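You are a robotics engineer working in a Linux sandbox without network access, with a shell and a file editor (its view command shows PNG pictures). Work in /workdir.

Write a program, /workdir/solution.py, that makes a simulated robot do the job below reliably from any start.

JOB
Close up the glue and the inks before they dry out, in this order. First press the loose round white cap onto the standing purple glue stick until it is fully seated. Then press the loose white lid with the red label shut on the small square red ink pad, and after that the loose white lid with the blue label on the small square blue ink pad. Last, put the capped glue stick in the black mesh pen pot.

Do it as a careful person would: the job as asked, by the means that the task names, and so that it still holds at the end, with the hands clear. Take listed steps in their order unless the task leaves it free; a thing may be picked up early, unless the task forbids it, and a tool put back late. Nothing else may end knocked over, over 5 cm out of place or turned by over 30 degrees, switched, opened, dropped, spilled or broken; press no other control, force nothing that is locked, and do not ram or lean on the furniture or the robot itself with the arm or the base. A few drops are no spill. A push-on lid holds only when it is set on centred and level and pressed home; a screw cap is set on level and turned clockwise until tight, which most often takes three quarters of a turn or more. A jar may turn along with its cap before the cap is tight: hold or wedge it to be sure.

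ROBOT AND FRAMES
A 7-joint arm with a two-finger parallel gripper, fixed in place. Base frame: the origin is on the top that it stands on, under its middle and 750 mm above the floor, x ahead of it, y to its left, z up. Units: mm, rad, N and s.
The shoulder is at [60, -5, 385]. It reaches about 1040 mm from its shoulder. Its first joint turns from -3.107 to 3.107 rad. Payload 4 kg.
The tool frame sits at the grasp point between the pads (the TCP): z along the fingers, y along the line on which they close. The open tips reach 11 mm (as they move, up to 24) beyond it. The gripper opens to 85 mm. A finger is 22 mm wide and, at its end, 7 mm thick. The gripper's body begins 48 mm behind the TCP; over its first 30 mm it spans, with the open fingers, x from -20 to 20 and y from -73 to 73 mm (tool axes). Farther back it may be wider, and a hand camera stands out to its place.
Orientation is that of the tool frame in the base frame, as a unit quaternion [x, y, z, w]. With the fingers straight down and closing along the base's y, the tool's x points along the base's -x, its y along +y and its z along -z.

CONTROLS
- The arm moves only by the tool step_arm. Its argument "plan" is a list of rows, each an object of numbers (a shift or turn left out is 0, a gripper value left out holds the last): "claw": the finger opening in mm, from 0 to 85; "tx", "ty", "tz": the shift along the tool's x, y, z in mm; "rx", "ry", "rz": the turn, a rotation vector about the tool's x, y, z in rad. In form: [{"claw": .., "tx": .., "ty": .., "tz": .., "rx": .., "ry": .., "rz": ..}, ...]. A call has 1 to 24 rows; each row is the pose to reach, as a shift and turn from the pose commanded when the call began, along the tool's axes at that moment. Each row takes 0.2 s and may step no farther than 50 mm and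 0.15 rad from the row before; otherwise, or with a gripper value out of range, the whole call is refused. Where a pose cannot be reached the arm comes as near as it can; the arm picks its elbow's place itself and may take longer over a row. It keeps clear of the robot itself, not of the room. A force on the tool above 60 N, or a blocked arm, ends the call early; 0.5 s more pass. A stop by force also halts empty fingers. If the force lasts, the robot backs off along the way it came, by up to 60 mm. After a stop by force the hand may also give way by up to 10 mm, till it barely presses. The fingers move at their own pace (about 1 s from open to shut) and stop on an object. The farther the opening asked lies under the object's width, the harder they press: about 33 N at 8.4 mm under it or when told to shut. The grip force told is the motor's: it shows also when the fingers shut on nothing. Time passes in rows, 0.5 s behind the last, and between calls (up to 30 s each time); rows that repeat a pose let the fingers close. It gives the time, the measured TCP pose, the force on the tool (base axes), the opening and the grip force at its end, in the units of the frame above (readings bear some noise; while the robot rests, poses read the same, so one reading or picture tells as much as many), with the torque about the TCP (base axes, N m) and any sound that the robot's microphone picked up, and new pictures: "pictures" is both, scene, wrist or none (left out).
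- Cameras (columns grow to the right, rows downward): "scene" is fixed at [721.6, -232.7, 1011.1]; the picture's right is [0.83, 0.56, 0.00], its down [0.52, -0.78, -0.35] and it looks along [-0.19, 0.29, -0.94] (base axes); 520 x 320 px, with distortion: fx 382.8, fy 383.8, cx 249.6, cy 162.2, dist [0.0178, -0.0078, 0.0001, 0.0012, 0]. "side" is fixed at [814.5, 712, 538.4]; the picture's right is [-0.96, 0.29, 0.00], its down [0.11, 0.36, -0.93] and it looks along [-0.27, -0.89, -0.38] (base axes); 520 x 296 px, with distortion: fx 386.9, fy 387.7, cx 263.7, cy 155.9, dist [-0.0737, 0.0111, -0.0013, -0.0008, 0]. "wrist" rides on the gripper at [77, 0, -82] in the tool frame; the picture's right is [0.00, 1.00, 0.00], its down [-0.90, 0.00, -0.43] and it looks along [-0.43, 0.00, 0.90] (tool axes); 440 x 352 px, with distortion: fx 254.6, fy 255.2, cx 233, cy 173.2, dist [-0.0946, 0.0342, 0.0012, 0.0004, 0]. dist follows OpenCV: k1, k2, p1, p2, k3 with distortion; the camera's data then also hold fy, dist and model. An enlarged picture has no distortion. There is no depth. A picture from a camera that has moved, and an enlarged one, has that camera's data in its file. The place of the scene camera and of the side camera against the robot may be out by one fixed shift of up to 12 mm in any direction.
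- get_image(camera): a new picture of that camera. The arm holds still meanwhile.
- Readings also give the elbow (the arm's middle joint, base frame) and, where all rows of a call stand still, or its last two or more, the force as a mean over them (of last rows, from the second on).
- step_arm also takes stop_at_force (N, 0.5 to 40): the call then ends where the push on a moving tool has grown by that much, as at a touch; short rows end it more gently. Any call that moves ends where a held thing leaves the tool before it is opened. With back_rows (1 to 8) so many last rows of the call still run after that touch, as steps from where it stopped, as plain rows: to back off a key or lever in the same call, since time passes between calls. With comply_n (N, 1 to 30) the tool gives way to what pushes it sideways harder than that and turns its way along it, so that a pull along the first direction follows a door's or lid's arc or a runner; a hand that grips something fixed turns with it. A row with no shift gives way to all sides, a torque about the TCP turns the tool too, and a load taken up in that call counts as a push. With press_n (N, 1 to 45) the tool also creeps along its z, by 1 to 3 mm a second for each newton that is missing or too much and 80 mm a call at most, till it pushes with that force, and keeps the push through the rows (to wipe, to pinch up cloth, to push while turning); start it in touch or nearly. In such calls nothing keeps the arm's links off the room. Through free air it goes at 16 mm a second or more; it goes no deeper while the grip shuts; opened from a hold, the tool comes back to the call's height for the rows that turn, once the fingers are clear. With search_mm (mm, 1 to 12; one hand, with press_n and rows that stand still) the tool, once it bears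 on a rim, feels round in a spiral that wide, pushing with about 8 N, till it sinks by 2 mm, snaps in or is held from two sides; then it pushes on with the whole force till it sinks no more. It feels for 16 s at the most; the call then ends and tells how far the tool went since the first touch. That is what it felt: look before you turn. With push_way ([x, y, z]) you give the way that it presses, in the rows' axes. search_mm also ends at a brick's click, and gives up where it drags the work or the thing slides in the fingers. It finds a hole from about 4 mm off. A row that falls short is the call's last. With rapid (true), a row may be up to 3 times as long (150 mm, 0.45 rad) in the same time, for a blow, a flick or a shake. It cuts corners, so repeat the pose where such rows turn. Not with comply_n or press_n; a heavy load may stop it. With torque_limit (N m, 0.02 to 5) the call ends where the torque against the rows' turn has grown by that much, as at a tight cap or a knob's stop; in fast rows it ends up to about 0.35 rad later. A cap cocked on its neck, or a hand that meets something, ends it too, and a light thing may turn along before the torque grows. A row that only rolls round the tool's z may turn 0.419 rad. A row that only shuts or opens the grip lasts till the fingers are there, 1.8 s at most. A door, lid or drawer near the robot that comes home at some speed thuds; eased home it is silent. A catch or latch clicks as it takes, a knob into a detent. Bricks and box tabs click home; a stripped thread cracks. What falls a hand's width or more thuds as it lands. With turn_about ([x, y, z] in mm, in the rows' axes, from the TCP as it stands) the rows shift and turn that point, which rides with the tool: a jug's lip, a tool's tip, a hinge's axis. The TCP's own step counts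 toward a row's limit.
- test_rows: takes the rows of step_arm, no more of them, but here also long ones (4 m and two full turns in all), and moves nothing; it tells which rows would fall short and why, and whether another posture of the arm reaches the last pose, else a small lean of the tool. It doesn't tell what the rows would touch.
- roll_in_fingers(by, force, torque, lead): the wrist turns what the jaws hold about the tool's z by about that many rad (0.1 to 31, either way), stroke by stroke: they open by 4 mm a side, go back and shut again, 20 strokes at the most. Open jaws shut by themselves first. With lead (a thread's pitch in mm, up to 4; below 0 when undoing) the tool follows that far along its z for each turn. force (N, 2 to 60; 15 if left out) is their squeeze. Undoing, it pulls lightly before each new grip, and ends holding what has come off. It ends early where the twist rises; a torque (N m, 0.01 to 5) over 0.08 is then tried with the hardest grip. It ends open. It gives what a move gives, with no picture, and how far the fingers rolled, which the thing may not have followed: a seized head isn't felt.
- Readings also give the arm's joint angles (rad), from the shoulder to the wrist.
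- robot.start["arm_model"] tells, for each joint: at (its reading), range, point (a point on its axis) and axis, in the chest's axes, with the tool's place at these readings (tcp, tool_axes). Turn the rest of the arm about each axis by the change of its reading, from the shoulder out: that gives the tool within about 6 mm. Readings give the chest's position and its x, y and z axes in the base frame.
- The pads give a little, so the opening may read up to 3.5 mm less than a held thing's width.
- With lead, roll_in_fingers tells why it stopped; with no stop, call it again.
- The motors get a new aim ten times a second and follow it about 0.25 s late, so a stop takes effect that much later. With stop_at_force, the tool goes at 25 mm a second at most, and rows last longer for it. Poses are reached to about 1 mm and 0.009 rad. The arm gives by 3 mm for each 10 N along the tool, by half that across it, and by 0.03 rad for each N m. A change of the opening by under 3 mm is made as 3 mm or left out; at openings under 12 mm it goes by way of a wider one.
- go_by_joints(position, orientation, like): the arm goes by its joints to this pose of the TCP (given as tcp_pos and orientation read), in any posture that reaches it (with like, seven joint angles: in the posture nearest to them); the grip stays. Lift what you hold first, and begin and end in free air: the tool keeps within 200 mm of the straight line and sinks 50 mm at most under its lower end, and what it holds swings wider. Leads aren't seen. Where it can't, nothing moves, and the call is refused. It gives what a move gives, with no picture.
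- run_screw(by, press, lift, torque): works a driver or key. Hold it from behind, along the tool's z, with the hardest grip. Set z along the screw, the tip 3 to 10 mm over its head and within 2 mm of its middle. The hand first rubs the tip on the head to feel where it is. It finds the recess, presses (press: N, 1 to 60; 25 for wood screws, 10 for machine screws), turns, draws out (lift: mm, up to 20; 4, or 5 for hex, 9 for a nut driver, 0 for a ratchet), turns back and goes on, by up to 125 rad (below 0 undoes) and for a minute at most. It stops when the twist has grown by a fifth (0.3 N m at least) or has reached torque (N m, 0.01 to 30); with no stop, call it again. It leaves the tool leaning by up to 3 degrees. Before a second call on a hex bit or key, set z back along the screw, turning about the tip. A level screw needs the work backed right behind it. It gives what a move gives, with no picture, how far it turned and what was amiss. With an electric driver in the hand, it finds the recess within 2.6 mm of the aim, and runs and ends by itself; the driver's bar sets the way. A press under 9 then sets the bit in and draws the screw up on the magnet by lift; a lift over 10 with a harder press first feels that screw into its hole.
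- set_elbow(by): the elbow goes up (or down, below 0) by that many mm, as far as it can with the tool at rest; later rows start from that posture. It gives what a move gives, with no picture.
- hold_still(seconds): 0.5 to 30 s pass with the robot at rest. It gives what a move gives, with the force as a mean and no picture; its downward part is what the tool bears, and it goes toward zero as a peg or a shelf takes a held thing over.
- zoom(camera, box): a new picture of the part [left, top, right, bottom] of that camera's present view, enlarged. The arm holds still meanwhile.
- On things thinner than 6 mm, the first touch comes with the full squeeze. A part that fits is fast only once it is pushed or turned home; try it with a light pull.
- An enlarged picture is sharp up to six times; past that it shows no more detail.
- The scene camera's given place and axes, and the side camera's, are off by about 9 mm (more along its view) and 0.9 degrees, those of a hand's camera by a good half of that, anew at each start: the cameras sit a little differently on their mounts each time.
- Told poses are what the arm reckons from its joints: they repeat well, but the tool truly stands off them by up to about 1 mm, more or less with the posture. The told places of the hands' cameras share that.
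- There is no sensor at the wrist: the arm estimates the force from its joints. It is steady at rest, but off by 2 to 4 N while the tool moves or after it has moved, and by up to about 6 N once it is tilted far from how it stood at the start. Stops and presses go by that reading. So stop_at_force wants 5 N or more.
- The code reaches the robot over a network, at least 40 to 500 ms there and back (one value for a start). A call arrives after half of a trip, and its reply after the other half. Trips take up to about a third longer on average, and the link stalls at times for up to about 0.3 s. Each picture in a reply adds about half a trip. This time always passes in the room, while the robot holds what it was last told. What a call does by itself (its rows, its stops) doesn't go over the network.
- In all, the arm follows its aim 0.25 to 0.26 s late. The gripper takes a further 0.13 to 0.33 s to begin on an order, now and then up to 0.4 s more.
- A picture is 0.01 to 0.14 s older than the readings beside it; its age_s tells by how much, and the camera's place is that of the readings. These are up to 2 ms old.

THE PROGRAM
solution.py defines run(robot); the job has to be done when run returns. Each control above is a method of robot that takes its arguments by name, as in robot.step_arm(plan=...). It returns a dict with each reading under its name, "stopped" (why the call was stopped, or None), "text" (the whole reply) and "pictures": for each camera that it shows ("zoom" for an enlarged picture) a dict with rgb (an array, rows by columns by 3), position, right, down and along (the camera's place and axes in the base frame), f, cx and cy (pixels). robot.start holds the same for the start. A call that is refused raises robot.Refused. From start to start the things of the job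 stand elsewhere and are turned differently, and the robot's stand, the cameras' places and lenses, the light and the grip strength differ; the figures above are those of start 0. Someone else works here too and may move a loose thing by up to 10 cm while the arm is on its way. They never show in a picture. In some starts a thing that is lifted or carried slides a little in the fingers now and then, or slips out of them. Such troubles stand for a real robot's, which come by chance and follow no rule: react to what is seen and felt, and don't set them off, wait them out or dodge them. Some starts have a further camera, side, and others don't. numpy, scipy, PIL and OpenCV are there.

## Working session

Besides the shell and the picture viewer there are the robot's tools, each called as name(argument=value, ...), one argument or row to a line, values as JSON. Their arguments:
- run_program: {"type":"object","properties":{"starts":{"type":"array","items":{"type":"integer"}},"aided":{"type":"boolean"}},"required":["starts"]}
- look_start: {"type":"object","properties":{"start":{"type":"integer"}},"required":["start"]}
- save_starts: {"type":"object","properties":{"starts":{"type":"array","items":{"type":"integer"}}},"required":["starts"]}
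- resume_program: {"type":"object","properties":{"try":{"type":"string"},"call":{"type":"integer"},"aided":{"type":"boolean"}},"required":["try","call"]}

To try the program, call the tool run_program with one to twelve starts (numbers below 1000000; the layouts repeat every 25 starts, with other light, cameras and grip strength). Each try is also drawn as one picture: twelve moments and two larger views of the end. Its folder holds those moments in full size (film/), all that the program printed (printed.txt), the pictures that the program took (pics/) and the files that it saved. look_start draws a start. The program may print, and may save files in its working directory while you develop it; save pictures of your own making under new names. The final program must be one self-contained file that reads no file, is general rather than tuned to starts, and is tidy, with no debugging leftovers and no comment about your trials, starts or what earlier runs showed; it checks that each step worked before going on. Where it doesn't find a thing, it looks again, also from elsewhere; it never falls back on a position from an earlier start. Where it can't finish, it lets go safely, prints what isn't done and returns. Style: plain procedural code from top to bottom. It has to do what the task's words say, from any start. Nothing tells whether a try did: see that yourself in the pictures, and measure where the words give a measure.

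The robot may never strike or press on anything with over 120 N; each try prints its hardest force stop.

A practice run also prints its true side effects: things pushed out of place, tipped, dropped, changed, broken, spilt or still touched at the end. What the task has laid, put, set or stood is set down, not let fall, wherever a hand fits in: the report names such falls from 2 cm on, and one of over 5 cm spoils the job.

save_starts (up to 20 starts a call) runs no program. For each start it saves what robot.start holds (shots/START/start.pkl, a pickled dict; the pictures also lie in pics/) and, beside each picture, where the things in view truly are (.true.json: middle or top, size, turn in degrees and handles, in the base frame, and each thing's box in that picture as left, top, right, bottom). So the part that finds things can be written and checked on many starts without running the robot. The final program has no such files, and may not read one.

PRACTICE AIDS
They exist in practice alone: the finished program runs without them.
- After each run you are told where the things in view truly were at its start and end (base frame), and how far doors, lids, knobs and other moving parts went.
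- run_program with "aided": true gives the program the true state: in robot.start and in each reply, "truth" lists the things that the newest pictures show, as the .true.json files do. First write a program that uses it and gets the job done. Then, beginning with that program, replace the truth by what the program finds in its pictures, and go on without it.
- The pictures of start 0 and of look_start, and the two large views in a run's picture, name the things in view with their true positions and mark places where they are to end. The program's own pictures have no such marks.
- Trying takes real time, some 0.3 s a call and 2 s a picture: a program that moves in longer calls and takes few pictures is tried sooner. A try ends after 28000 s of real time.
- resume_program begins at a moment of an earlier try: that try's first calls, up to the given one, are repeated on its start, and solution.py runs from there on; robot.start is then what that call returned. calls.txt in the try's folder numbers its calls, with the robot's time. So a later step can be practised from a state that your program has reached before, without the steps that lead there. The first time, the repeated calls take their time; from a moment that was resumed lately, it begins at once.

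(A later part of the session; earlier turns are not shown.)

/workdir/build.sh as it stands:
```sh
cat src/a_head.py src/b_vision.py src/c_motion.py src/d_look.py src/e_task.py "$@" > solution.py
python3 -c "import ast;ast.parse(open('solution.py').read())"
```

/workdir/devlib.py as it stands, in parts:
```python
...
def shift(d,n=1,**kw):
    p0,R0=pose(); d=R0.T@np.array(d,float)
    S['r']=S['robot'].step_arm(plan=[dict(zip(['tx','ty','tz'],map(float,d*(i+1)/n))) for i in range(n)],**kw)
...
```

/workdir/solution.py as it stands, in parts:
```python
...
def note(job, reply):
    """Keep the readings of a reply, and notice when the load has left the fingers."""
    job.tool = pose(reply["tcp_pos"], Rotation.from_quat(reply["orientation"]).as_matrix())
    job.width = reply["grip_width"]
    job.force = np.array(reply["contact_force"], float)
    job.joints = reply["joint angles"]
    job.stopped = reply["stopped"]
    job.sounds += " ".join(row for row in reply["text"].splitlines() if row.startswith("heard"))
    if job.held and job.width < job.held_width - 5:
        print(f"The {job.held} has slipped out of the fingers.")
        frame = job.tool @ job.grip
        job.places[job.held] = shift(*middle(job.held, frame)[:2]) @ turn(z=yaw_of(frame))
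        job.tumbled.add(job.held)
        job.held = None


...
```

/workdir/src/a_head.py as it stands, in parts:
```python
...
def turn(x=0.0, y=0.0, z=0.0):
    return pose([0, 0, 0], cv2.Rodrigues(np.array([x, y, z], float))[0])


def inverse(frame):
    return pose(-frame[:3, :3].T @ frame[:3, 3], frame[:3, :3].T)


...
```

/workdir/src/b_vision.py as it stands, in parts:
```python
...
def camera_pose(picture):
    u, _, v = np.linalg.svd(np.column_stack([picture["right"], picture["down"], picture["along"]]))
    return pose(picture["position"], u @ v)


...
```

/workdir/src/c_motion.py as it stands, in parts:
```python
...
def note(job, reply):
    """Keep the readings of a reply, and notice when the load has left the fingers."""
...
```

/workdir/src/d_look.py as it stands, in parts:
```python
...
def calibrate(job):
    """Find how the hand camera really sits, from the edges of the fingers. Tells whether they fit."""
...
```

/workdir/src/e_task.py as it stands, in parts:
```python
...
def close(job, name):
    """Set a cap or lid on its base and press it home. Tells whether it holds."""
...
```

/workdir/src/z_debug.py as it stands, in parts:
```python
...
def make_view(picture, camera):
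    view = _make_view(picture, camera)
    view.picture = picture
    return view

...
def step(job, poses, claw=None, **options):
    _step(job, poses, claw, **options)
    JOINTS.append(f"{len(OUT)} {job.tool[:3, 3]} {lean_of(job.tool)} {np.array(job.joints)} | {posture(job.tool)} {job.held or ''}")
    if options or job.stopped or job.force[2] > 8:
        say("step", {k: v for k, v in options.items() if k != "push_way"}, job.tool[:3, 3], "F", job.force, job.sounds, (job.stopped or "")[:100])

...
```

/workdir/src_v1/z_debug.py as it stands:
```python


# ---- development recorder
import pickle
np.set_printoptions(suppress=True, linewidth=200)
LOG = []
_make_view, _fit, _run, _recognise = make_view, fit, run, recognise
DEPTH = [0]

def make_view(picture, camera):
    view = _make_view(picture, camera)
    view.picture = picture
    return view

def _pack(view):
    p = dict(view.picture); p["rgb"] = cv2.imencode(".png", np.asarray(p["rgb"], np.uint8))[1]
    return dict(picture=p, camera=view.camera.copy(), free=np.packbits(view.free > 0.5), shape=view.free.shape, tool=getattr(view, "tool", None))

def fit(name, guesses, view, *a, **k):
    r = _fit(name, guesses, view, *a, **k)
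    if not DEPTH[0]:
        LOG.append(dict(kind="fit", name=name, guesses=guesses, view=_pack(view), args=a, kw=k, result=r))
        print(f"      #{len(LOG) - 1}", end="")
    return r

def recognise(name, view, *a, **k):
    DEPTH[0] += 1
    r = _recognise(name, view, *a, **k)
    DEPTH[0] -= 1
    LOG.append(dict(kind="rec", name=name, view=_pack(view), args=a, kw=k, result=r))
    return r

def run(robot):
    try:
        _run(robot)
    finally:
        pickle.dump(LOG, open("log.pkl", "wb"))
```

```bash
cd /workdir && awk '{print $4,$5,$6,$7}' runs/048_start45/calls.txt | sort | uniq -c; grep -n -E "go_by|set_elbow" runs/048_start45/calls.txt | cut -d: -f2 | tr '\n' ';'; cat src/b_vision.py
```

```text
    143 get_image   
      4 go_by_joints   
      2 hold_still   
     21 set_elbow   
    225 step_arm   
   1042 zoom   
27 26.4 s set_elbow;94 110.2 s set_elbow;133 173.9 s set_elbow;183 258.7 s set_elbow;248 365.2 s set_elbow;258 384.1 s set_elbow;330 492.9 s set_elbow;482 740.1 s set_elbow;513 790.6 s set_elbow;581 903.1 s set_elbow;587 915.2 s set_elbow;603 939.6 s set_elbow;628 983.7 s set_elbow;794 1275.9 s go_by_joints;802 1287.4 s go_by_joints;819 1315.9 s set_elbow;824 1327.8 s set_elbow;839 1352.5 s set_elbow;948 1529.3 s set_elbow;1147 1844.0 s set_elbow;1149 1848.3 s go_by_joints;1159 1870.2 s set_elbow;1177 1903.8 s go_by_joints;1194 1930.5 s set_elbow;1408 2256.6 s set_elbow;# ---------------------------------------------------------------- pictures

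def camera_pose(picture):
    u, _, v = np.linalg.svd(np.column_stack([picture["right"], picture["down"], picture["along"]]))
    return pose(picture["position"], u @ v)


def make_view(picture, camera):
    """A picture with its camera, and how well each pixel fits each colour."""
    rgb = cv2.GaussianBlur(np.asarray(picture["rgb"], np.float32), (0, 0), 0.7)
    lit = rgb[::3, ::3].reshape(-1, 3)
    plain = lit[(lit.min(1) > 0.72 * lit.max(1)) & (lit.max(1) > 0.45 * np.percentile(lit, 80))]
    grey = np.median(plain if len(plain) > 50 else lit, axis=0)
    r, g, b = np.moveaxis(np.log((rgb + 8) / (grey + 8)), 2, 0)
    light = (r + g + b) / 3
    tint = np.maximum(np.maximum(r, g), b) - np.minimum(np.minimum(r, g), b)
    colours = {
        "red": ramp(r - np.maximum(g, b), 0.15, 0.7) * ramp(g - b, 0.35, 0.15),
        "blue": ramp(b - r, 0.2, 0.7) * ramp(g - r, 0.03, 0.2) * ramp(b - g, 0.08, 0.25),
        "purple": ramp(b - g, 0.06, 0.28) * ramp(g - r, 0.12, 0.0) * ramp(b - r, -0.02, 0.08),
        "pale": ramp(tint, 0.32, 0.18) * ramp(light, -1.0, -0.6),
        "dark": ramp(light, -0.25, -0.65) * ramp(tint, 0.35, 0.2),
        "bright": light - tint,
        "dim": -light - tint,
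    }
    return SimpleNamespace(rgb=rgb, colours=colours, camera=camera, free=np.ones(light.shape, np.float32),
                           focal=np.array([picture["f"], picture.get("fy", picture["f"])]),
                           centre=np.array([picture["cx"], picture["cy"]]),
                           lens=picture.get("dist", np.zeros(5)))


def project(view, points):
    local = carry_points(inverse(view.camera), points)
    depth = np.maximum(local[..., 2], 1.0)
    x, y = local[..., 0] / depth, local[..., 1] / depth
    k1, k2, p1, p2, k3 = view.lens
    rr = np.minimum(x * x + y * y, 2.0)
    k = 1 + rr * (k1 + rr * (k2 + rr * k3))
    bent = [x * k + 2 * p1 * x * y + p2 * (rr + 2 * x * x), y * k + p1 * (rr + 2 * y * y) + 2 * p2 * x * y]
    return np.clip(np.stack(bent, -1) * view.focal + view.centre, -5000, 5000)


def pixels_per_mm(view, point):
    return view.focal[0] / max(carry_points(inverse(view.camera), point)[2], 20.0)


def sample(image, pixels, border=cv2.BORDER_REPLICATE):
    pixels = np.asarray(pixels, np.float32)
    grid = pixels if pixels.ndim == 3 else pixels[None]
    values = cv2.remap(image, grid[..., 0], grid[..., 1], cv2.INTER_LINEAR, borderMode=border)
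    return values if pixels.ndim == 3 else values[0]


def in_sight(view, pixels):
    return sample(view.free, pixels, cv2.BORDER_CONSTANT) > 0.9


def hide(view, points):
    """Leave out of the view what lies behind the hull of these points."""
    points = points[carry_points(inverse(view.camera), points)[:, 2] > 10]
    if len(points) > 2:
        cv2.fillConvexPoly(view.free, cv2.convexHull(np.rint(project(view, points)).astype(np.int32)), 0.0)


# ---------------------------------------------------------------- models

def ring(half, radius, height):
    """Points round one level of a shape, and their outward directions."""
    if half - radius < 0.01:
        angles = np.arange(48) * np.pi / 24
        corners = np.zeros((48, 2))
    else:
        angles = np.concatenate([np.radians([0] * 10 + [22.5, 45, 67.5]) + k * np.pi / 2 for k in range(4)])
        side = np.column_stack([np.ones(13), np.r_[np.linspace(-0.9, 0.9, 10), 1, 1, 1]])
        corners = np.vstack([side, side[:, ::-1] * [-1, 1], -side, side[:, ::-1] * [1, -1]])
    outward = np.column_stack([np.cos(angles), np.sin(angles), 0 * angles])
    return np.column_stack([corners * (half - radius), height + 0 * angles]) + radius * outward, outward


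def rings(levels):
    return np.vstack([ring(*level)[0] for level in levels])


def bulk(name, frame):
    return carry_points(frame, rings(THINGS[name].shape))


def middle(name, frame):
    return carry_points(frame, THINGS[name].height / 2 * UP)


def resting(name, attitude):
    """The pose in which a thing rests on the table in this attitude, with its middle over the origin."""
    return shift(*-middle(name, attitude)[:2], -min(bulk(name, attitude)[:, 2].min(), attitude[2, 3])) @ attitude


def outside_by(half, radius, points):
    """How far points lie outside a rounded square."""
    beyond = np.abs(points[..., :2]) - np.asarray(half - radius)[..., None]
    return np.linalg.norm(np.maximum(beyond, 0), axis=-1) - radius


def unhidden(name, points, eye):
    """Which points of a thing the thing itself does not hide from the eye."""
    half, radius, height = np.array(THINGS[name].shape, float).T
    height = height + 1e-4 * np.arange(len(height))
    steps = np.array([0.4, 0.8, 1.5, 2.5, 4, 6, 9, 13, 18, 24, 32, 42, 55, 70])
    probes = points[:, None] + unit(eye - points)[:, None] * steps[:, None]
    z = probes[..., 2]
    solid = outside_by(np.interp(z, height, half), np.interp(z, height, radius), probes) < -0.05
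    seen = ~(solid & (z > height[0] + 0.05) & (z < height[-1] - 0.05)).any(1)
    if THINGS[name].hollow:
        (half, radius, mouth), floor = THINGS[name].hollow[0], THINGS[name].hollow[-1][2]
        if (eye[2] - mouth) * (mouth - floor) > 0:
            exits = points + (eye - points) * ((mouth - points[:, 2]) / (eye[2] - points[:, 2] + 1e-6))[:, None]
            seen |= ((outside_by(half, radius, points) < 0.3) & (outside_by(half, radius, exits) < 0.01)
                     & ((points[:, 2] - floor) * (mouth - floor) >= 0))
    return seen


def line(start, end, count):
    return np.linspace(start, end, count), np.tile(unit(np.subtract(end, start)), (count, 1))


def outline(name, frame, view):
    """Points on the edges of a thing that the camera sees, and the edges' directions."""
    shape = THINGS[name].shape
    eye = carry_points(inverse(frame), view.camera[:3, 3])
    loops = [ring(*level) for level in shape + THINGS[name].hollow]
    edges = [(points, np.cross(UP, outward)) for points, outward in loops]
    for (half, radius, low), (_, _, high) in zip(shape, shape[1:]):
        distance = np.hypot(*eye[:2])
        if half == radius and high - low > 5 and distance > radius + 3:
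            for side in (-1, 1):
                angle = np.arctan2(eye[1], eye[0]) + side * np.arccos(radius / distance)
                x, y = radius * np.cos(angle), radius * np.sin(angle)
                edges.append(line((x, y, low + 1), (x, y, high - 1), int(np.clip((high - low) / 2, 6, 20))))
    if shape is LID:
        edges += [[part[1:-1] for part in line(a, b, 16)] for a, b in zip(LABEL, LABEL[1:] + LABEL[:1])]
    points, directions = (np.vstack(parts) for parts in zip(*edges))
    seen = unhidden(name, points, eye)
    return carry_points(frame, points[seen]), directions[seen] @ frame[:3, :3].T


def painted(name):
    """Patches of a thing's surface as (colour, points)."""
    shape, colour = THINGS[name].shape, THINGS[name].colour
    barrel = round_levels((12.5, 16), (12.5, 28), (12.5, 40), (12.5, 52), (12.5, 64))
    if shape is LID:
        label = [(x, y, 12.2) for x in np.linspace(-17, 17, 9) for y in (-17, -15.5, -10.6, -5.7, -4.2)]
        white = [(21.5, 5, 12.2), (25, 8.1, 6), (23.8, 7, 0), (7, 2, 9.9), (15, 3, 9.9)]
        return [(colour, np.array(label)), ("pale", rings(white)[::2])]
    if shape is PAD:
        patches = [(colour, [(8, 2, 20), (15, 2, 20), (23, 6, 12), (25, 8.1, 7)])]
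    elif shape is CAP:
        patches = [("pale", round_levels((4, 29), (9, 29), (12.5, 7), (12.5, 21), (11.6, 0)))]
    elif shape is POT:
        patches = [(colour, round_levels((39.6, 98), (40, 4), (15, 4.3), (30, 4.3)))]
    elif shape is STICK:
        patches = [(colour, barrel + round_levels((11.2, 68), (9.8, 75))), ("pale", round_levels((5, 87)))]
    else:
        patches = [(colour, barrel), ("pale", round_levels((6, 97), (12.5, 74), (12.5, 80), (12.5, 90)))]
    return [(paint, rings(levels)[::2]) for paint, levels in patches]


# ---------------------------------------------------------------- fitting

def edge_profiles(view, points, directions, pivot, reach):
    """For each model point: the edge strength across it, how a motion moves it across, and its share of the outline."""
    pixels = project(view, points)
    seen = in_sight(view, pixels)
    if seen.sum() < 20:
        return None
    points, pixels = points[seen], pixels[seen]
    along = unit(project(view, points + 0.1 * directions[seen]) - pixels)
    across = along[:, ::-1] * [-1, 1]
    slide = np.column_stack([((project(view, points + 0.1 * axis) - pixels) * across).sum(1) * 10
                             for axis in np.eye(3)])
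    offsets = np.arange(-np.ceil(reach) - 1, np.ceil(reach) + 1.1, 0.5)
    centres = pixels[:, None] + across[:, None] * offsets[:, None]
    spread = min(3.0, 1.2 * pixels_per_mm(view, pivot))
    colours = sum(sample(view.rgb, centres + t * along[:, None]) for t in np.linspace(-spread, spread, 5)) / 5
    strength = np.linalg.norm(np.gradient(colours, 0.5, axis=1), axis=2)
    crowding = np.exp(-cdist(pixels, pixels, "sqeuclidean") / (2.5 * pixels_per_mm(view, pivot)) ** 2).sum(1)
    return offsets, strength, np.hstack([slide, np.cross(points - pivot, slide)]), 1 / crowding


def credit(strength):
    return strength ** 2 / (strength ** 2 + 12)


def best_shift(view, edges, pivot, ways, span):
    """The shift along the given ways, up to span, that lays the model's edges best on the picture's."""
    scale = pixels_per_mm(view, pivot)
    found = edge_profiles(view, *edges, pivot, 2 * span * scale + 2)
    if found is None:
        return np.zeros(3), 0.0
    offsets, strength, motion, _ = found
    strength = credit(strength) + 0.15 * np.log1p(strength / 4)
    grid = np.stack(np.meshgrid(*[np.linspace(-1, 1, 17 if len(ways) == 2 else 13)] * len(ways)), -1)
    grid = grid.reshape(-1, len(ways)) @ ways
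    best = np.zeros(3)
    for size in (span, span / 4, span / 12):
        widened = maximum_filter1d(strength, 1 + 2 * int(size / 8 * scale), axis=1)
        shifts = best + size * grid
        columns = np.clip(np.rint((shifts @ motion[:, :3].T - offsets[0]) * 2), 0, len(offsets) - 1).astype(int)
        scores = widened[np.arange(len(widened)), columns].mean(1)
        best = shifts[scores.argmax()]
    return best, scores.max()


def refine(views, edges_at, frame, pivot, leeway):
    """Pull a model onto the nearest edges; leeway is the 6 x 6 covariance of its pose.

    Gives the pose and the share of the model's edges that the pictures bear out.
    """
    moved, support = np.zeros(6), 0.0
    stiffness = np.linalg.inv(leeway)
    for window in (0.7, 0.5, 0.35, 0.25, 0.2, 0.2):
        normal, pull, hits = stiffness.copy(), -stiffness @ moved, []
        for view in views:
            width = max(1.0, window * pixels_per_mm(view, pivot))
            found = edge_profiles(view, *edges_at(nudged(frame, moved, pivot), view), pivot + moved[:3], 2 * width)
            if found is None:
                continue
            offsets, strength, motion, share = found
            rows = np.arange(len(strength))
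            peaks = strength >= maximum_filter1d(strength, 3, axis=1)
            k = 1 + (np.sqrt(strength) * peaks * np.exp(-0.5 * (offsets / width) ** 2))[:, 1:-1].argmax(1)
            before, top, after = strength[rows, k - 1], strength[rows, k], strength[rows, k + 1]
            miss = offsets[k] + 0.25 * np.clip((before - after) / np.minimum(before - 2 * top + after, -1e-6), -1, 1)
            weight = credit(top) * peaks[rows, k] / (1 + (1.6 * miss / width) ** 2)
            normal += motion.T @ (motion * weight[:, None])
            pull += motion.T @ (miss * weight)
            hits.append([credit(top) * peaks[rows, k] * (np.abs(miss) < width), share])
        if not hits:
            return frame, 0.0
        moved = moved + np.linalg.solve(normal, pull)
        hits, shares = np.hstack(hits)
        support = np.average(hits, weights=shares)
    return nudged(frame, moved, pivot), support


def colour_match(name, frame, view):
    """How well the picture's colours on and round a thing fit it, from 0 to 1."""
    colour, scale = THINGS[name].colour, pixels_per_mm(view, middle(name, frame))
    pixels = project(view, bulk(name, frame))
    hull = pixels[cv2.convexHull(pixels.astype(np.float32), returnPoints=False)[:, 0]]
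    around = np.vstack([hull + t * (np.roll(hull, 1, 0) - hull) for t in (0, 0.33, 0.67)])
    around += unit(around - pixels.mean(0)) * (1.5 + 3 * scale)
    around = around[in_sight(view, around)]
    if len(around) == 0 or in_sight(view, pixels).mean() < 0.4:
        return 0.0
    outside = sample(view.colours[colour], around)
    match = 1.0 if colour == "bright" else 1 - outside.mean()
    eye = carry_points(inverse(frame), view.camera[:3, 3])
    normals = unit(np.roll(hull, 1, 0) - hull)[:, ::-1] * [-1, 1]
    for paint, points in painted(name):
        pixels = project(view, carry_points(frame, points))
        off_the_rim = np.abs(pixels @ normals.T - (hull * normals).sum(1)).min(1) > 1.5 * scale
        pixels = pixels[unhidden(name, points, eye) & in_sight(view, pixels) & off_the_rim]
        if len(pixels) < 4:
            match *= 0.8
            continue
        match *= sample(view.colours[paint], pixels).mean()
        if colour == "bright" and frame[2, 2] > -0.75:
            contrast = np.percentile(sample(view.colours[colour], pixels), 75) - np.median(outside)
            match *= 0.4 + 0.6 * ramp(contrast, 0, 0.15)
    return match


ON_TABLE = np.diag(np.array([3, 3, 0.4, 0.002, 0.002, 0.1]) ** 2)
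ASKEW = np.diag(np.array([3, 3, 3, 0.1, 0.1, 0.1]) ** 2)


def fit(name, guesses, view, span, leeway=ON_TABLE, ways=np.eye(3)[:2], by_colour=0.7):
    """The pose near one of the guesses that explains the picture best, and its score from 0 to 1."""
    def colour_factor(frame):
        return 1 - by_colour + by_colour * colour_match(name, frame, view)

    tried = []
    for guess in guesses:
        step, score = best_shift(view, outline(name, guess, view), middle(name, guess), ways, span)
        tried.append((shift(*step) @ guess, score * colour_factor(shift(*step) @ guess)))
    results = []
    for frame in [frame for frame, _ in best_first(tried)[:3]] + guesses[:1]:
        frame, support = refine([view], lambda at, seen: outline(name, at, seen), frame, middle(name, frame), leeway)
        results.append((frame, support * colour_factor(frame)))
    return best_first(results)[0]


def fit_askew(name, frame, view):
    """Fit a thing that may lean on another, by ever finer tilts and turns of the best pose so far."""
    for size in (0.25, 0.14, 0.07):
        guesses = [nudged(frame, np.r_[0, 0, 0, tilt], middle(name, frame))
                   for tilt in product((0, -size, size), repeat=3)]
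        frame, score = fit(name, guesses, view, 70 * size, ASKEW, by_colour=0.5)
    return frame, score


def best_first(scored):
    return sorted(scored, key=lambda entry: -entry[1])


def spots(view, colour, size, height, around, radius):
    """Places at a height and within a radius where a colour shows in about this size, best first."""
    ticks = np.arange(-radius - 2 * size, radius + 2 * size, size / 12)
    places = np.stack([*np.meshgrid(around[0] + ticks, around[1] + ticks), np.full((len(ticks),) * 2, height)], -1)
    pixels = project(view, places)
    seen = in_sight(view, pixels).astype(np.float32)
    flat = sample(view.colours[colour], pixels)

    def blurred(sigma):
        return cv2.GaussianBlur(flat * seen, (0, 0), sigma) / (cv2.GaussianBlur(seen, (0, 0), sigma) + 1e-3)

    response = blurred(3) - blurred(9)
    if colour == "bright":
        sharp = blurred(1.5)
        rim = [np.roll(sharp, (round(10 * np.cos(a)), round(10 * np.sin(a))), (0, 1))
               for a in np.arange(12) * np.pi / 6]
        response = np.minimum(2 * response, blurred(2.5) - np.sort(rim, axis=0)[-2])
    near = np.linalg.norm(places[..., :2] - around[:2], axis=-1) < radius
    peaks = (response == maximum_filter(response, 9)) & (response > 0.02) & near & (seen > 0)
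    return places[peaks][np.argsort(-response[peaks])[:25]]


def recognise(name, view, around, radius, tumbled=False):
    """Poses within a radius at which the picture may show a thing, with scores, best first."""
    fits = []
    for attitude, colour, mark, size, period in THINGS[name].looks[:None if tumbled else 1]:
        rest = resting(name, attitude)
        mark = carry_points(rest, mark)
        likely = []
        for rank, spot in enumerate(spots(view, colour, size, mark[2], around, radius)):
            frames = [shift(*spot) @ turn(z=yaw) @ shift(*-mark) @ rest for yaw in np.radians(np.arange(0, period, 10))]
            matches = best_first([(frame, colour_match(name, frame, view)) for frame in frames])
            guesses = [frame for frame, _ in matches[:6 if attitude is UPRIGHT else None]]
            likely.append((guesses, matches[0][1] / (1 + 0.15 * rank)))
        span = 8 + size / (5 if attitude is UPRIGHT else 3)
        fits += [fit(name, guesses, view, span) for guesses, _ in best_first(likely)[:5]]
    return best_first(fits)
```

```bash
cd /workdir && grep -H "slipped" runs/*/printed.txt | sed 's/printed.txt:The//; s/has slipped out of the fingers.//; s/runs\///' | tr '\n' ';'; tail -2 solution.py
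```

```text
011_start3/ cap ;011_start3/ blue lid ;011_start8/ blue lid ;015_start11/ red lid ;018_start8/ cap ;018_start8/ cap ;018_start8/ red lid ;020_start28/ cap ;021_start29/ cap ;022_start29/ cap ;025_start35/ capped stick ;025_start35/ capped stick ;025_start35/ capped stick ;025_start35/ capped stick ;025_start35/ capped stick ;026_start26/ cap ;034_start81/ red lid ;034_start81/ capped stick ;034_start86/ red lid ;035_start77/ cap ;035_start77/ capped stick ;036_start83/ cap ;036_start83/ red lid ;036_start83/ capped stick ;036_start83/ capped stick ;036_start86/ capped stick ;037_start78/ cap ;038_start17/ red lid ;038_start20/ capped stick ;038_start21/ red lid ;048_start45/ cap ;048_start49/ blue lid ;        open("joints.txt", "w").write("\n".join(JOINTS) + "\n")
        open("out.txt", "w").write("\n".join(OUT) + "\n")
```

run_program(
  starts=[45],
)

```text
start 45: the program ran to its end; ended at 244 s after 198 calls; force stops 0; side effects: none; picture: runs/049_start45/film.png
truly, at the start (base frame, mm): purple glue stick middle [627.0, 550.0, 44.0], turned -53.0 degrees; red ink pad middle [422.0, 407.0, 10.0], turned -166.0 degrees; blue ink pad middle [346.0, 239.0, 10.0], turned -34.0 degrees; pen pot middle [559.0, 400.0, 49.0], turned 121.0 degrees; purple glue stick cap middle [467.0, 325.0, 15.0], turned -135.0 degrees; blue ink pad lid middle [247.0, 233.0, 6.0], turned -135.0 degrees; red ink pad lid middle [339.0, 127.0, 6.0], turned -135.0 degrees; small acrylic block middle [542.0, 137.0, 12.0], turned -130.0 degrees
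truly, at the end (base frame, mm): purple glue stick middle [560.0, 400.0, 48.0], turned -53.0 degrees; red ink pad middle [422.0, 407.0, 10.0], turned -164.0 degrees; blue ink pad middle [346.0, 239.0, 10.0], turned -34.0 degrees; pen pot middle [559.0, 400.0, 49.0], turned 121.0 degrees; purple glue stick cap middle [560.0, 400.0, 87.0], turned -135.0 degrees; red ink pad lid middle [422.0, 407.0, 18.0], turned -76.0 degrees; white card scrap middle [632.0, 232.0, 0.0], its own corners [[641.0, 300.0, 0.0], [564.0, 224.0, 0.0], [623.0, 164.0, 0.0], [700.0, 240.0, 0.0]], 100% lying open; small acrylic block middle [542.0, 137.0, 12.0], turned -130.0 degrees; blue ink pad lid middle [346.0, 239.0, 18.0], turned -124.0 degrees; dog stamp middle [616.0, 90.0, 19.0], turned -135.0 degrees; large acrylic block middle [615.0, 87.0, 9.0], turned 45.0 degrees; stamping platform lid middle [908.0, 563.0, 14.0], turned to -0.3 degrees (shut 0.0, open 180.0); woof word stamp middle [919.0, 545.0, 10.0], turned 45.0 degrees; stamping platform middle [911.0, 559.0, 9.0], turned -135.0 degrees; black ink pad middle [549.0, 12.0, 11.0], turned -153.0 degrees; brown ink pad lid middle [837.0, 99.0, 18.0], turned -102.0 degrees
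truly, parts that move: stamping platform lid turns from 0 (shut) to 180 (open) degrees: -0.3 at the start, -0.3 to -0.3 on the way, -0.3 at the end; stamp case lid turns from 0 (shut) to 178 (open) degrees: -0 at the start, -0 to -0 on the way, -0 at the end
The job is done.
```

```bash
cd /workdir && cat runs/049_start45/printed.txt; sed -n 1,110p runs/049_start45/out.txt | cut -c1-170; sed -n 58,72p runs/049_start45/calls.txt | tr '\n' ';'
```

```text
The job is done.
calibrate 
 -> calibrate 0.93 [ 75.33  -3.05 -87.87]
search 
  #4 fit pot F 0.48 c0.82 [539.6 374.5  -0.1] up1.00 yaw-0
  #5 fit pot F 0.17 c0.50 [826.8 467.   -0.1] up1.00 yaw0
  #6 rec pot | 0.16 [826.7 467.   -0. ] up1.00 yaw0
  #7 fit pot F 0.11 c0.53 [340.6 279.5  -0. ] up1.00 yaw-0
  #8 rec pot | 0.11 [355.1 273.3  -0. ] up1.00 yaw0
  #13 fit stick F 0.73 c0.83 [608.5 522.7  -0.2] up1.00 yaw0
  #18 fit blue pad F 0.59 c1.00 [330.5 217.9  -0.3] up1.00 yaw56
  #23 fit blue lid F 0.81 c0.90 [232.8 212.5  -0.4] up1.00 yaw-135
  #24 fit blue lid F 0.13 c0.00 [330.2 218.9   0.1] up1.00 yaw-124
  #25 rec blue lid | 0.15 [307.7 231.6   0. ] up1.00 yaw57 | 0.12 [353.  202.1   0. ] up1.00 yaw-122
  #30 fit red pad F 0.20 c0.42 [409.  385.7   0. ] up1.00 yaw90
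  #31 rec red pad | 0.28 [406.2 383.5  -0.1] up1.00 yaw12
  #36 fit red lid F 0.85 c0.91 [323.3 107.3  -0.4] up1.00 yaw-135
  #37 fit red lid F 0.21 c0.51 [404.9 380.3   0. ] up1.00 yaw41
  #38 rec red lid | 0.18 [431.7 386.   -0. ] up1.00 yaw-90
  #43 fit cap F 0.77 c1.00 [450.  302.7  -0.1] up1.00 yaw0
  #44 fit cap F 0.32 c0.61 [241.3 221.8  -0. ] up1.00 yaw0
  #45 rec cap | 0.35 [236.3 195.    0. ] up1.00 yaw0 | 0.31 [228.2 208.8  -0. ] up1.00 yaw-0
  #46 fit cap F 0.36 c0.65 [618.4 537.9   0. ] up1.00 yaw0
  #47 rec cap | 0.37 [618.6 537.7   0. ] up1.00 yaw0
  #48 fit cap F 0.48 c0.93 [505.1 -16.1   0. ] up1.00 yaw-0
  #49 rec cap | 0.58 [523.5  -1.1   0. ] up1.00 yaw0 | 0.52 [503.5 -13.8  -0. ] up1.00 yaw-0
  visit pot
    #50 rec pot | 0.62 [559.3 399.3  -0.1] up1.00 yaw0
    #51 fit pot W 0.73 c1.00 [559.3 399.1   0.2] up1.00 yaw0
    #52 fit pot W 0.14 c0.52 [549.1 375.3  -0.2] up1.00 yaw-0
    #53 rec pot | 0.81 [559.2 398.9   0.1] up1.00 yaw-0
   -> visit True
  visit stick
    #55 rec stick | 0.66 [627.7 549.5  -0.1] up1.00 yaw0
    #56 fit stick W 0.72 c0.93 [627.7 548.8  -0.1] up1.00 yaw-0
    #57 fit stick W 0.08 c0.03 [608.2 527.9  -0.2] up1.00 yaw-0
    #58 rec stick
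   -> visit True
  visit blue pad
    #61 rec blue pad | 0.73 [346.9 239.2  -0.1] up1.00 yaw57 | 0.17 [256.5 234.1  -0. ] up1.00 yaw68
    #62 fit blue pad W 0.73 c1.00 [346.5 238.2  -0.2] up1.00 yaw56
    #63 fit blue pad W 0.08 c0.59 [337.9 223.7  -0.3] up1.00 yaw64
    #64 rec blue pad | 0.76 [346.6 238.3   0.1] up1.00 yaw56
   -> visit True
  visit blue lid
    #67 rec blue lid | 0.75 [247.6 232.9  -0.1] up1.00 yaw-135
    #68 fit blue lid W 0.91 c0.91 [247.8 232.5   0.3] up1.00 yaw-135
    #69 fit blue lid W 0.18 c0.34 [233.  217.8  -0.2] up1.00 yaw-135
    #70 rec blue lid | 0.91 [247.9 232.6   0.3] up1.00 yaw-135
   -> visit True
  visit red lid
    #73 rec red lid | 0.74 [339.6 127.   -0.1] up1.00 yaw-136 | 0.74 [339.6 127.   -0.2] up1.00 yaw-136
    #74 fit red lid W 0.91 c0.91 [339.7 126.6   0.3] up1.00 yaw-135
    #75 fit red lid W 0.16 c0.34 [323.7 110.7  -0.2] up1.00 yaw-135
    #76 rec red lid | 0.50 [339.8 126.2   0.3] up1.00 yaw-137
   -> visit True
  visit cap
    #79 rec cap | 0.82 [466.9 325.3  -0. ] up1.00 yaw-0 | 0.20 [495.1 190.7  -0. ] up1.00 yaw0
    #80 fit cap W 0.95 c1.00 [466.8 324.4  -0.1] up1.00 yaw0
    #81 fit cap W 0.04 c0.40 [457.  301.7  -0.1] up1.00 yaw0
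    #82 rec cap | 0.94 [466.8 324.4  -0.1] up1.00 yaw0
   -> visit True
  #87 fit red pad F 0.79 c1.00 [409.6 398.5  -0.4] up1.00 yaw15
  #88 fit red pad F 0.21 c0.72 [1001.4 -309.9   -0.2] up1.00 yaw61
  #89 rec red pad | 0.15 [1016.5 -322.     0. ] up1.00 yaw-0
  #90 fit red pad F 0.31 c0.31 [943.5 116.5  -0.2] up1.00 yaw51
  #91 rec red pad | 0.30 [963.7  99.    0. ] up1.00 yaw22
  #92 fit red pad F 0.33 c0.57 [ 891.7 -200.     0. ] up1.00 yaw47
  #93 rec red pad | 0.32 [ 892.5 -200.8   -0. ] up1.00 yaw47
  visit red pad
    #96 rec red pad | 0.68 [422.3 406.9  -0.1] up1.00 yaw14
    #97 fit red pad W 0.65 c1.00 [422.1 405.8  -0.2] up1.00 yaw14
   -> visit True
 -> search True
close cap
  visit stick
    #99 rec stick | 0.58 [627.5 549.5  -0.2] up1.00 yaw-0
    #100 fit stick W 0.67 c0.87 [627.7 548.6  -0. ] up1.00 yaw-0
    #101 fit stick W 0.72 c0.87 [627.7 548.6   0. ] up1.00 yaw-0
   -> visit True
  visit cap
    #104 rec cap | 0.89 [467.1 325.2  -0. ] up1.00 yaw-0 | 0.20 [531.9 233.4  -0. ] up1.00 yaw-0
    #105 fit cap W 0.95 c1.00 [467.  324.5   0.2] up1.00 yaw0
    #106 fit cap W 0.95 c1.00 [467.  324.4   0.1] up1.00 yaw0
   -> visit True
  take cap [464.6 322.6  32.5] up-0.97 yaw39 swing[-0. 15.] twist-0 w25
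    #107 fit cap W 0.95 c1.00 [467.1 324.7   0.1] up1.00 yaw0
    #108 fit cap W 0.95 c1.00 [467.1 324.7   0.1] up1.00 yaw0
    step {'stop_at_force': 7} [464.5 322.6  32.7] F [-2.6 -0.4 -0.3]  
   -> take True 25.1
  set_on_base 
    aim_at_base 
      #109 fit stick W 0.80 c0.98 [627.3 548.9   0.8] up1.00 yaw-1
      #110 fit stick W 0.81 c0.98 [627.3 548.9   0.8] up1.00 yaw-1
      #111 fit stick W 0.83 c0.98 [627.3 548.9   1.2] up1.00 yaw-1
      #112 fit cap W 0.86 c1.00 [626.8 549.4  97.5] up1.00 yaw-0
      #113 fit cap W 0.86 c1.00 [626.8 549.4  97.5] up1.00 yaw-0
      grip True [-0.08  0.04  0.06] [0.1 0.1 0.1] 25.1
     -> aim_at_base [624.6 546.9 101.5] up-0.97 yaw38 swing[-1. 15.] twist6
    line_up [ 0.16 -0.46  0.24]
     -> line_up [-0.34  0.24  0.44]
    step {'stop_at_force': 7} [625.  547.6 102. ] F [-1.8 -2.   6.1]  
    let_go 
   -> set_on_base True
  press_home cap
    #114 fit cap W 0.87 c1.00 [627.3 549.3  69.5] up1.00 yaw-0
    #115 fit cap W 0.87 c1.00 [627.3 549.3  69.5] up1.00 yaw-0
    line_up [ 0.99 -0.55 -0.63]
     -> line_up [-0.31  0.35 -0.23]
    step {'stop_at_force': 7} [627.3 550.1 124.5] F [-1.9 -1.4  6.3]  
    step {} [627.6 550.5 124.4] F [-1.7 -2.9  9.9]  
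58 52.4 s zoom;59 52.8 s zoom;60 54.6 s step_arm;61 54.7 s get_image;62 55.2 s zoom;63 57.7 s step_arm;64 57.9 s get_image;65 58.2 s zoom;66 61.4 s step_arm;67 61.5 s get_image;68 62.0 s zoom;69 64.7 s step_arm;70 65.7 s step_arm;71 65.8 s zoom;72 66.9 s step_arm;
```

```bash
cd /workdir && cat > src/x_diag.py <<'E'

np.set_printoptions(suppress=True, linewidth=200, precision=2)
def run(robot):
    print(robot.start["text"])
    print([(t["name"], t) for t in robot.start.get("truth", []) if "cap" in str(t.get("name"))])
    for k in range(6):
        r = robot.get_image(camera="scene")
        print(r.get("time_s"), [t for t in r.get("truth", []) if "stick cap" in str(t)])
    robot.get_image(camera="wrist")
E
sh build.sh src/x_diag.py
```

```text
(no output)
```

resume_program(
  try="048_start45",
  call=67,
  aided=true,
)

```text
start 45: the program ran to its end; ended at 68 s after 7 calls; force stops 0; side effects: purple glue/cap on the floor; picture: runs/050_start45/film.png
truly, at the start (base frame, mm): purple glue stick middle [627.0, 550.0, 44.0], turned -53.0 degrees; red ink pad middle [422.0, 407.0, 10.0], turned -166.0 degrees; blue ink pad middle [346.0, 239.0, 10.0], turned -34.0 degrees; pen pot middle [559.0, 400.0, 49.0], turned 121.0 degrees; purple glue stick cap middle [467.0, 325.0, 15.0], turned -135.0 degrees; blue ink pad lid middle [247.0, 233.0, 6.0], turned -135.0 degrees; red ink pad lid middle [339.0, 127.0, 6.0], turned -135.0 degrees; small acrylic block middle [542.0, 137.0, 12.0], turned -130.0 degrees
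truly, at the end (base frame, mm): purple glue stick middle [628.0, 550.0, 44.0], turned -54.0 degrees; red ink pad middle [422.0, 407.0, 10.0], turned -166.0 degrees; blue ink pad middle [346.0, 239.0, 10.0], turned -34.0 degrees; pen pot middle [559.0, 400.0, 49.0], turned 121.0 degrees; white card scrap middle [632.0, 232.0, 0.0], its own corners [[641.0, 300.0, 0.0], [564.0, 224.0, 0.0], [623.0, 164.0, 0.0], [700.0, 240.0, 0.0]], 100% lying open; small acrylic block middle [542.0, 137.0, 12.0], turned -130.0 degrees; blue ink pad lid middle [247.0, 233.0, 6.0], turned -135.0 degrees; stamping platform lid middle [908.0, 563.0, 14.0], turned to -0.3 degrees (shut 0.0, open 180.0); stamping platform middle [911.0, 559.0, 9.0], turned -135.0 degrees; dog stamp middle [616.0, 90.0, 19.0], turned -135.0 degrees; woof word stamp middle [919.0, 545.0, 10.0], turned 45.0 degrees; large acrylic block middle [615.0, 87.0, 9.0], turned 45.0 degrees; red ink pad lid middle [339.0, 127.0, 6.0], turned -135.0 degrees
truly, parts that move: stamping platform lid turns from 0 (shut) to 180 (open) degrees: -0.3 at the start, -0.3 to -0.3 on the way, -0.3 at the end; stamp case lid turns from 0 (shut) to 178 (open) degrees: -0 at the start, -0 to -0 on the way, -0 at the end
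time_s: 66.5
tcp_pos: [531.7, 475.5, 141.9]
orientation: [0.936, 0.328, 0.119, -0.042]
contact_force: [0.2, -2.3, 0.6]
wrist_torque: [0.25, 0.03, 0.16]
grip_width: 16.0
grasp_force: 0.1
joint angles: [1.061, 0.99, 0.522, 1.281, -0.595, 0.757, 0.265]
elbow: [238.1, 305.0, 612.9]
joints allow a turn about the tool's z of: [3.665, -3.84]
chest position: [0.0, 0.2, 384.7]
chest axes: [[1.0, 0.0, 0.0], [0.0, 1.0, 0.0], [0.0, 0.0, 1.0]]
heard: thud
stopped in row 15: the held thing left the tool; the commanded pose is now the measured one
[('purple glue stick cap', {'name': 'purple glue stick cap', 'centre': [492.0, 521.0, 14.0], 'size': [25.0, 25.0, 29.0], 'yaw': -170.0, 'tilt': 93, 'foot_top_z': [-4.0, 31.0]})]
None [{'name': 'purple glue stick cap', 'centre': [455.0, 517.0, 13.0], 'size': [25.0, 25.0, 29.0], 'yaw': 7.0, 'tilt': 90, 'foot_top_z': [-1.0, 27.0]}]
None [{'name': 'purple glue stick cap', 'centre': [403.0, 511.0, 13.0], 'size': [25.0, 25.0, 29.0], 'yaw': -173.0, 'tilt': 90, 'foot_top_z': [-4.0, 30.0]}]
None [{'name': 'purple glue stick cap', 'centre': [351.0, 505.0, 13.0], 'size': [25.0, 25.0, 29.0], 'yaw': -173.0, 'tilt': 90, 'foot_top_z': [-4.0, 30.0]}]
None [{'name': 'purple glue stick cap', 'centre': [302.0, 508.0, 2.0], 'size': [25.0, 25.0, 29.0], 'yaw': -22.0, 'tilt': 127, 'foot_top_z': [-19.0, 23.0]}]
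None []
None []
```

```bash
cd /workdir && python3 - <<'E'
L=[l.split() for l in open('runs/048_start45/calls.txt')]
out=[];prev=0;run=[]
for n,t,_,k in L:
    t=float(t)
    if k in("step_arm","go_by_joints","set_elbow"): run.append(f"{n}{k[0] if k!='set_elbow' else 'e'}({t-prev:.1f})")
    else:
        if len([r for r in run if 'e' not in r])>=2 and int(n)>66: print(' '.join(run),'->',k)
        run=[]
    prev=t
E
```

```text
64s(1.0) 65s(2.4) 66s(2.0) 67s(3.5) 68s(1.0) 69s(1.8) -> get_image
78s(5.7) 79s(1.0) -> zoom
82s(2.6) 83s(3.9) -> get_image
340s(6.3) 341s(1.1) -> zoom
344s(2.7) 345s(3.4) -> get_image
580s(7.4) 581e(2.1) 582s(1.2) -> zoom
585s(2.8) 586s(5.5) 587e(1.1) -> get_image
607s(4.6) 608s(1.2) -> zoom
611s(2.6) 612s(2.8) -> get_image
632s(7.0) 633s(1.0) -> zoom
636s(2.7) 637s(2.3) -> get_image
679s(6.1) 680s(1.1) -> zoom
683s(2.8) 684s(3.2) -> get_image
792s(4.9) 793s(1.8) 794g(1.9) 795s(1.2) -> get_image
800s(5.0) 801s(1.0) 802g(1.5) 803s(1.1) -> get_image
818s(8.5) 819e(2.2) 820s(1.8) -> zoom
822s(2.9) 823s(5.5) 824e(1.5) -> get_image
846s(6.0) 847s(1.0) -> zoom
850s(2.5) 851s(2.1) -> get_image
975s(5.8) 976s(1.0) -> zoom
979s(3.1) 980s(3.2) -> get_image
1002s(3.9) 1003s(1.8) -> zoom
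1006s(3.1) 1007s(2.9) -> get_image
1145s(5.2) 1146s(2.3) 1147e(1.0) 1148s(1.7) 1149g(2.6) 1150s(1.8) -> zoom
1175s(5.4) 1176s(1.2) 1177g(3.2) 1178s(1.1) -> get_image
1249s(5.9) 1250s(1.0) -> zoom
1253s(2.7) 1254s(3.3) -> get_image
1433s(5.5) 1434s(1.2) -> zoom
```

```bash
cd /workdir && cat > src/x_diag.py <<'E'

def run(robot):
    job = SimpleNamespace(robot=robot, places={}, spots=[np.array([467., 324.6])], failed=[], not_there=[], tumbled={"cap"}, pot_belongs=None, held=None, sounds="")
    note(job, robot.start)
    pictures = {c: robot.get_image(camera=c)["pictures"][c] for c in ("scene", "side", "wrist")}
    job.lenses = {camera: make_view(pictures[camera], camera_pose(pictures[camera])) for camera in pictures}
    job.mount = job.told_mount = inverse(job.tool) @ camera_pose(pictures["wrist"])
    step(job, [shift(z=z) @ job.tool for z in (30, 60, 90)])
    calibrate(job)
    for n, (x, y, yaw) in {"pot": (559.3, 399.1, 0), "stick": (627.7, 548.6, 0), "blue pad": (346.5, 238.2, 56), "blue lid": (247.8, 232.5, -135),
                           "red lid": (339.7, 126.6, -135), "red pad": (422.1, 405.8, 14), "cap": (533, 477, 0)}.items():
        job.places[n] = shift(x, y) @ turn(z=np.radians(yaw))
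    close(job, "cap")
E
sh build.sh src/x_diag.py src/z_debug.py; grep -c side runs/049_start45/pics/../calls.txt; ls runs/049_start45/pics | head -30 | tr '\n' ' '
```

```text
0
000_scene.json 000_scene.png 000_side.json 000_side.png 000_wrist.json 000_wrist.png 005_zoom.json 005_zoom.png 008_zoom.json 008_zoom.png 009_zoom.json 009_zoom.png 010_zoom.json 010_zoom.png 011_zoom.json 011_zoom.png 012_zoom.json 012_zoom.png 013_zoom.json 013_zoom.png 014_zoom.json 014_zoom.png 016_zoom.json 016_zoom.png 017_zoom.json 017_zoom.png 018_zoom.json 018_zoom.png 019_zoom.json 019_zoom.png 
```

resume_program(
  try="048_start45",
  call=67,
)

```text
start 45: the program ran to its end; ended at 217 s after 87 calls; force stops 0; side effects: none; picture: runs/051_start45/film.png
truly, at the start (base frame, mm): purple glue stick middle [627.0, 550.0, 44.0], turned -53.0 degrees; red ink pad middle [422.0, 407.0, 10.0], turned -166.0 degrees; blue ink pad middle [346.0, 239.0, 10.0], turned -34.0 degrees; pen pot middle [559.0, 400.0, 49.0], turned 121.0 degrees; purple glue stick cap middle [467.0, 325.0, 15.0], turned -135.0 degrees; blue ink pad lid middle [247.0, 233.0, 6.0], turned -135.0 degrees; red ink pad lid middle [339.0, 127.0, 6.0], turned -135.0 degrees; small acrylic block middle [542.0, 137.0, 12.0], turned -130.0 degrees
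truly, at the end (base frame, mm): purple glue stick middle [628.0, 550.0, 44.0], turned -53.0 degrees; red ink pad middle [422.0, 407.0, 10.0], turned -166.0 degrees; blue ink pad middle [346.0, 239.0, 10.0], turned -34.0 degrees; pen pot middle [559.0, 400.0, 49.0], turned 121.0 degrees; purple glue stick cap middle [628.0, 550.0, 83.0], turned -32.0 degrees; stamping platform lid middle [908.0, 563.0, 14.0], turned to -0.3 degrees (shut 0.0, open 180.0); stamping platform middle [911.0, 559.0, 9.0], turned -135.0 degrees; woof word stamp middle [919.0, 545.0, 10.0], turned 45.0 degrees; white card scrap middle [632.0, 232.0, 0.0], its own corners [[641.0, 300.0, 0.0], [564.0, 224.0, 0.0], [623.0, 164.0, 0.0], [700.0, 240.0, 0.0]], 100% lying open; kraft card offcut middle [979.0, 378.0, 0.0], its own corners [[1012.0, 403.0, 0.0], [942.0, 394.0, 0.0], [947.0, 354.0, 0.0], [1016.0, 363.0, 0.0]], 100% lying open; small acrylic block middle [542.0, 137.0, 12.0], turned -130.0 degrees
truly, parts that move: stamping platform lid turns from 0 (shut) to 180 (open) degrees: -0.3 at the start, -0.3 to -0.3 on the way, -0.3 at the end
```

```bash
cd /workdir && cut -c1-170 runs/051_start45/out.txt | head -70; sed -n 60,80p runs/051_start45/calls.txt | tr '\n' ';'; sed -n 60,80p runs/050_start45/calls.txt | tr '\n' ';'
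```

```text
calibrate 
 -> calibrate 0.96 [ 75.4   -3.06 -87.87]
close cap
  visit stick
    #1 rec stick | 0.64 [627.3 550.4  -0.1] up1.00 yaw-0
    #2 fit stick W 0.66 c0.86 [627.  549.5   0.3] up1.00 yaw-0
    #3 fit stick W 0.67 c0.86 [627.  549.5   0.4] up1.00 yaw0
   -> visit True
  visit cap
    #6 rec cap | 0.41 [583.6 286.5  29. ] up-1.00 yaw-0 | 0.39 [723.2 385.   29. ] up-1.00 yaw0
    #7 fit cap W 0.12 c0.80 [583.4 286.1  29. ] up-1.00 yaw0
    #8 fit cap W 0.00 c0.00 [533. 477.   0.] up1.00 yaw0
    #9 rec cap | 0.11 [582.3 281.2  29. ] up-1.00 yaw0
    #10 fit cap W 0.16 c0.96 [723.1 386.2  29. ] up-1.00 yaw8
    #11 fit cap W 0.00 c0.00 [533. 477.   0.] up1.00 yaw0
    #12 rec cap | 0.96 [737.1 369.9  29.2] up-1.00 yaw-0 | 0.20 [729.9 377.4  -0. ] up1.00 yaw0
    #13 fit cap W 0.03 c0.40 [538.4 476.2  -0. ] up1.00 yaw-0
    #14 fit cap W 0.04 c0.40 [538.4 476.2  -0. ] up1.00 yaw-0
    #15 rec cap | 0.07 [525.  465.9  12.6] up-0.00 yaw43 | 0.06 [511.8 485.3  29. ] up-1.00 yaw0
    #16 fit cap W 0.96 c1.00 [737.  370.   29.3] up-1.00 yaw-8
    #17 fit cap W 0.00 c0.00 [533. 477.   0.] up1.00 yaw0
    #18 rec cap | 0.31 [724.2 366.1  12.5] up-0.00 yaw128 | 0.14 [721.3 383.8  28.9] up-1.00 yaw0
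   -> visit True
  turn_over cap
    take cap [735.5 359.4  27.3] up-0.82 yaw-98 swing[28. 21.] twist126 w24.96
      #19 fit cap W 0.89 c1.00 [737.  369.5  28.6] up-1.00 yaw-8
      #20 fit cap W 0.89 c1.00 [737.  369.5  28.6] up-1.00 yaw-8
      #21 rec cap | 0.90 [737.  369.5  28.5] up-1.00 yaw-0
      step {'stop_at_force': 7} [735.6 359.3  26.6] F [ 0.5 -3.5 -0.5]  
     -> take True 25.1
    put_down [524.  250.3  12.5] up-0.00 yaw82 swing[-28.  47.] twist40
      #22 fit cap W 0.83 c0.59 [523.  250.3  30.1] up-0.00 yaw82
      #23 fit cap W 0.82 c0.58 [523.  250.2  30. ] up-0.00 yaw82
      grip True [-1.24 -0.   -0.06] [ 0. -0. -0.] 25.1
      step {'stop_at_force': 7} [526.9 248.   25. ] F [1.7 0.4 0.1]  stopped in row 3: the force on the tool changed by as much as was asked; the commanded pose now lies
      let_go 
   -> turn_over True
  visit cap
    go_by_joints [0.387, 0.859, -0.166, 1.225, -3.004, -1.159, 3.054] [562.2 254.9 202.2] up-1.00 yaw27 [562.3 254.7 202. ] up-1.00 yaw27
     -> go_by_joints True
    #26 rec cap | 0.93 [552.9 245.3  12.6] up0.00 yaw-100 | 0.56 [520.5   7.1  12.4] up-0.00 yaw24
    #27 fit cap W 0.63 c1.00 [552.9 245.1  13.1] up0.00 yaw-98
    #28 fit cap W 0.92 c1.00 [524.6 249.3  13.5] up0.00 yaw82
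    #29 rec cap | 0.92 [524.4 249.2  13. ] up0.00 yaw82 | 0.21 [538.1 250.1   0. ] up1.00 yaw0
    #30 fit cap W 0.93 c1.00 [524.6 249.3  13.5] up0.00 yaw82
    #31 fit cap W 0.93 c1.00 [524.6 249.3  13.5] up0.00 yaw82
    #32 rec cap | 0.93 [524.4 249.2  12.9] up0.00 yaw82 | 0.18 [538.2 249.9  -0. ] up1.00 yaw0
   -> visit True
  turn_over cap
    take cap [548.5 245.8  26.6] up-0.82 yaw-8 swing[ 20. -29.] twist35 w24.96
      #33 fit cap W 0.69 c0.87 [524.7 249.3  12.8] up0.00 yaw82
      #34 fit cap W 0.73 c0.87 [524.7 249.3  12.8] up0.00 yaw82
      #35 rec cap | 0.24 [540.  246.5  29. ] up-1.00 yaw-0 | 0.22 [537.8 247.1   0.1] up1.00 yaw-0
      step {'stop_at_force': 7} [548.5 246.5  25.5] F [ 0.9 -1.4  2.1]  
     -> take True 24.7
    put_down [539.  247.2   0. ] up1.00 yaw142 swing[23. 50.] twist-25
      #36 fit cap W 0.83 c0.94 [537.3 245.3  17.7] up1.00 yaw142
      #37 fit cap W 0.83 c0.94 [537.3 245.3  17.7] up1.00 yaw142
      grip True [-0.54  0.01 -1.42] [-0.  -1.3 -0.3] 24.3
      step {'stop_at_force': 7} [532.  238.7  23.3] F [-0.8 -2.1 -2.1]  stopped in row 3: the force on the tool changed by as much as was asked; the commanded pose now li
      let_go 
   -> turn_over True
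  visit cap
    #40 rec cap | 0.86 [539.7 249.    0. ] up1.00 yaw0 | 0.74 [539.9 249.1  29. ] up-1.00 yaw-0
    #41 fit cap W 0.90 c1.00 [539.9 248.3   0.3] up1.00 yaw0
    #42 fit cap W 0.90 c1.00 [539.9 248.3   0.2] up1.00 yaw142
    #43 rec cap | 0.90 [539.9 248.3   0.3] up1.00 yaw0 | 0.57 [540.1 248.4  28.9] up-1.00 yaw0
   -> visit True
  take cap [537.2 246.9  32.7] up-0.97 yaw27 swing[-0. 15.] twist-0 w25
    #44 fit cap W 0.94 c1.00 [539.5 248.5   0.5] up1.00 yaw0
60 53.4 s zoom;61 55.6 s step_arm;62 57.4 s step_arm;63 57.6 s zoom;64 58.6 s step_arm;65 61.0 s step_arm;66 63.0 s step_arm;67 67.7 s step_arm;68 67.8 s get_image;69 68.2 s get_image;70 68.4 s get_image;71 69.8 s step_arm;72 71.1 s step_arm;73 72.2 s hold_still;74 72.4 s zoom;75 74.6 s step_arm;76 75.8 s hold_still;77 75.9 s zoom;78 76.1 s zoom;79 78.7 s step_arm;80 78.9 s get_image;60 53.4 s zoom;61 55.6 s step_arm;62 57.4 s step_arm;63 57.6 s zoom;64 58.6 s step_arm;65 61.0 s step_arm;66 63.0 s step_arm;67 66.5 s step_arm;68 66.7 s get_image;69 66.9 s get_image;70 67.1 s get_image;71 67.3 s get_image;72 67.6 s get_image;73 68.0 s get_image;74 68.3 s get_image;
```

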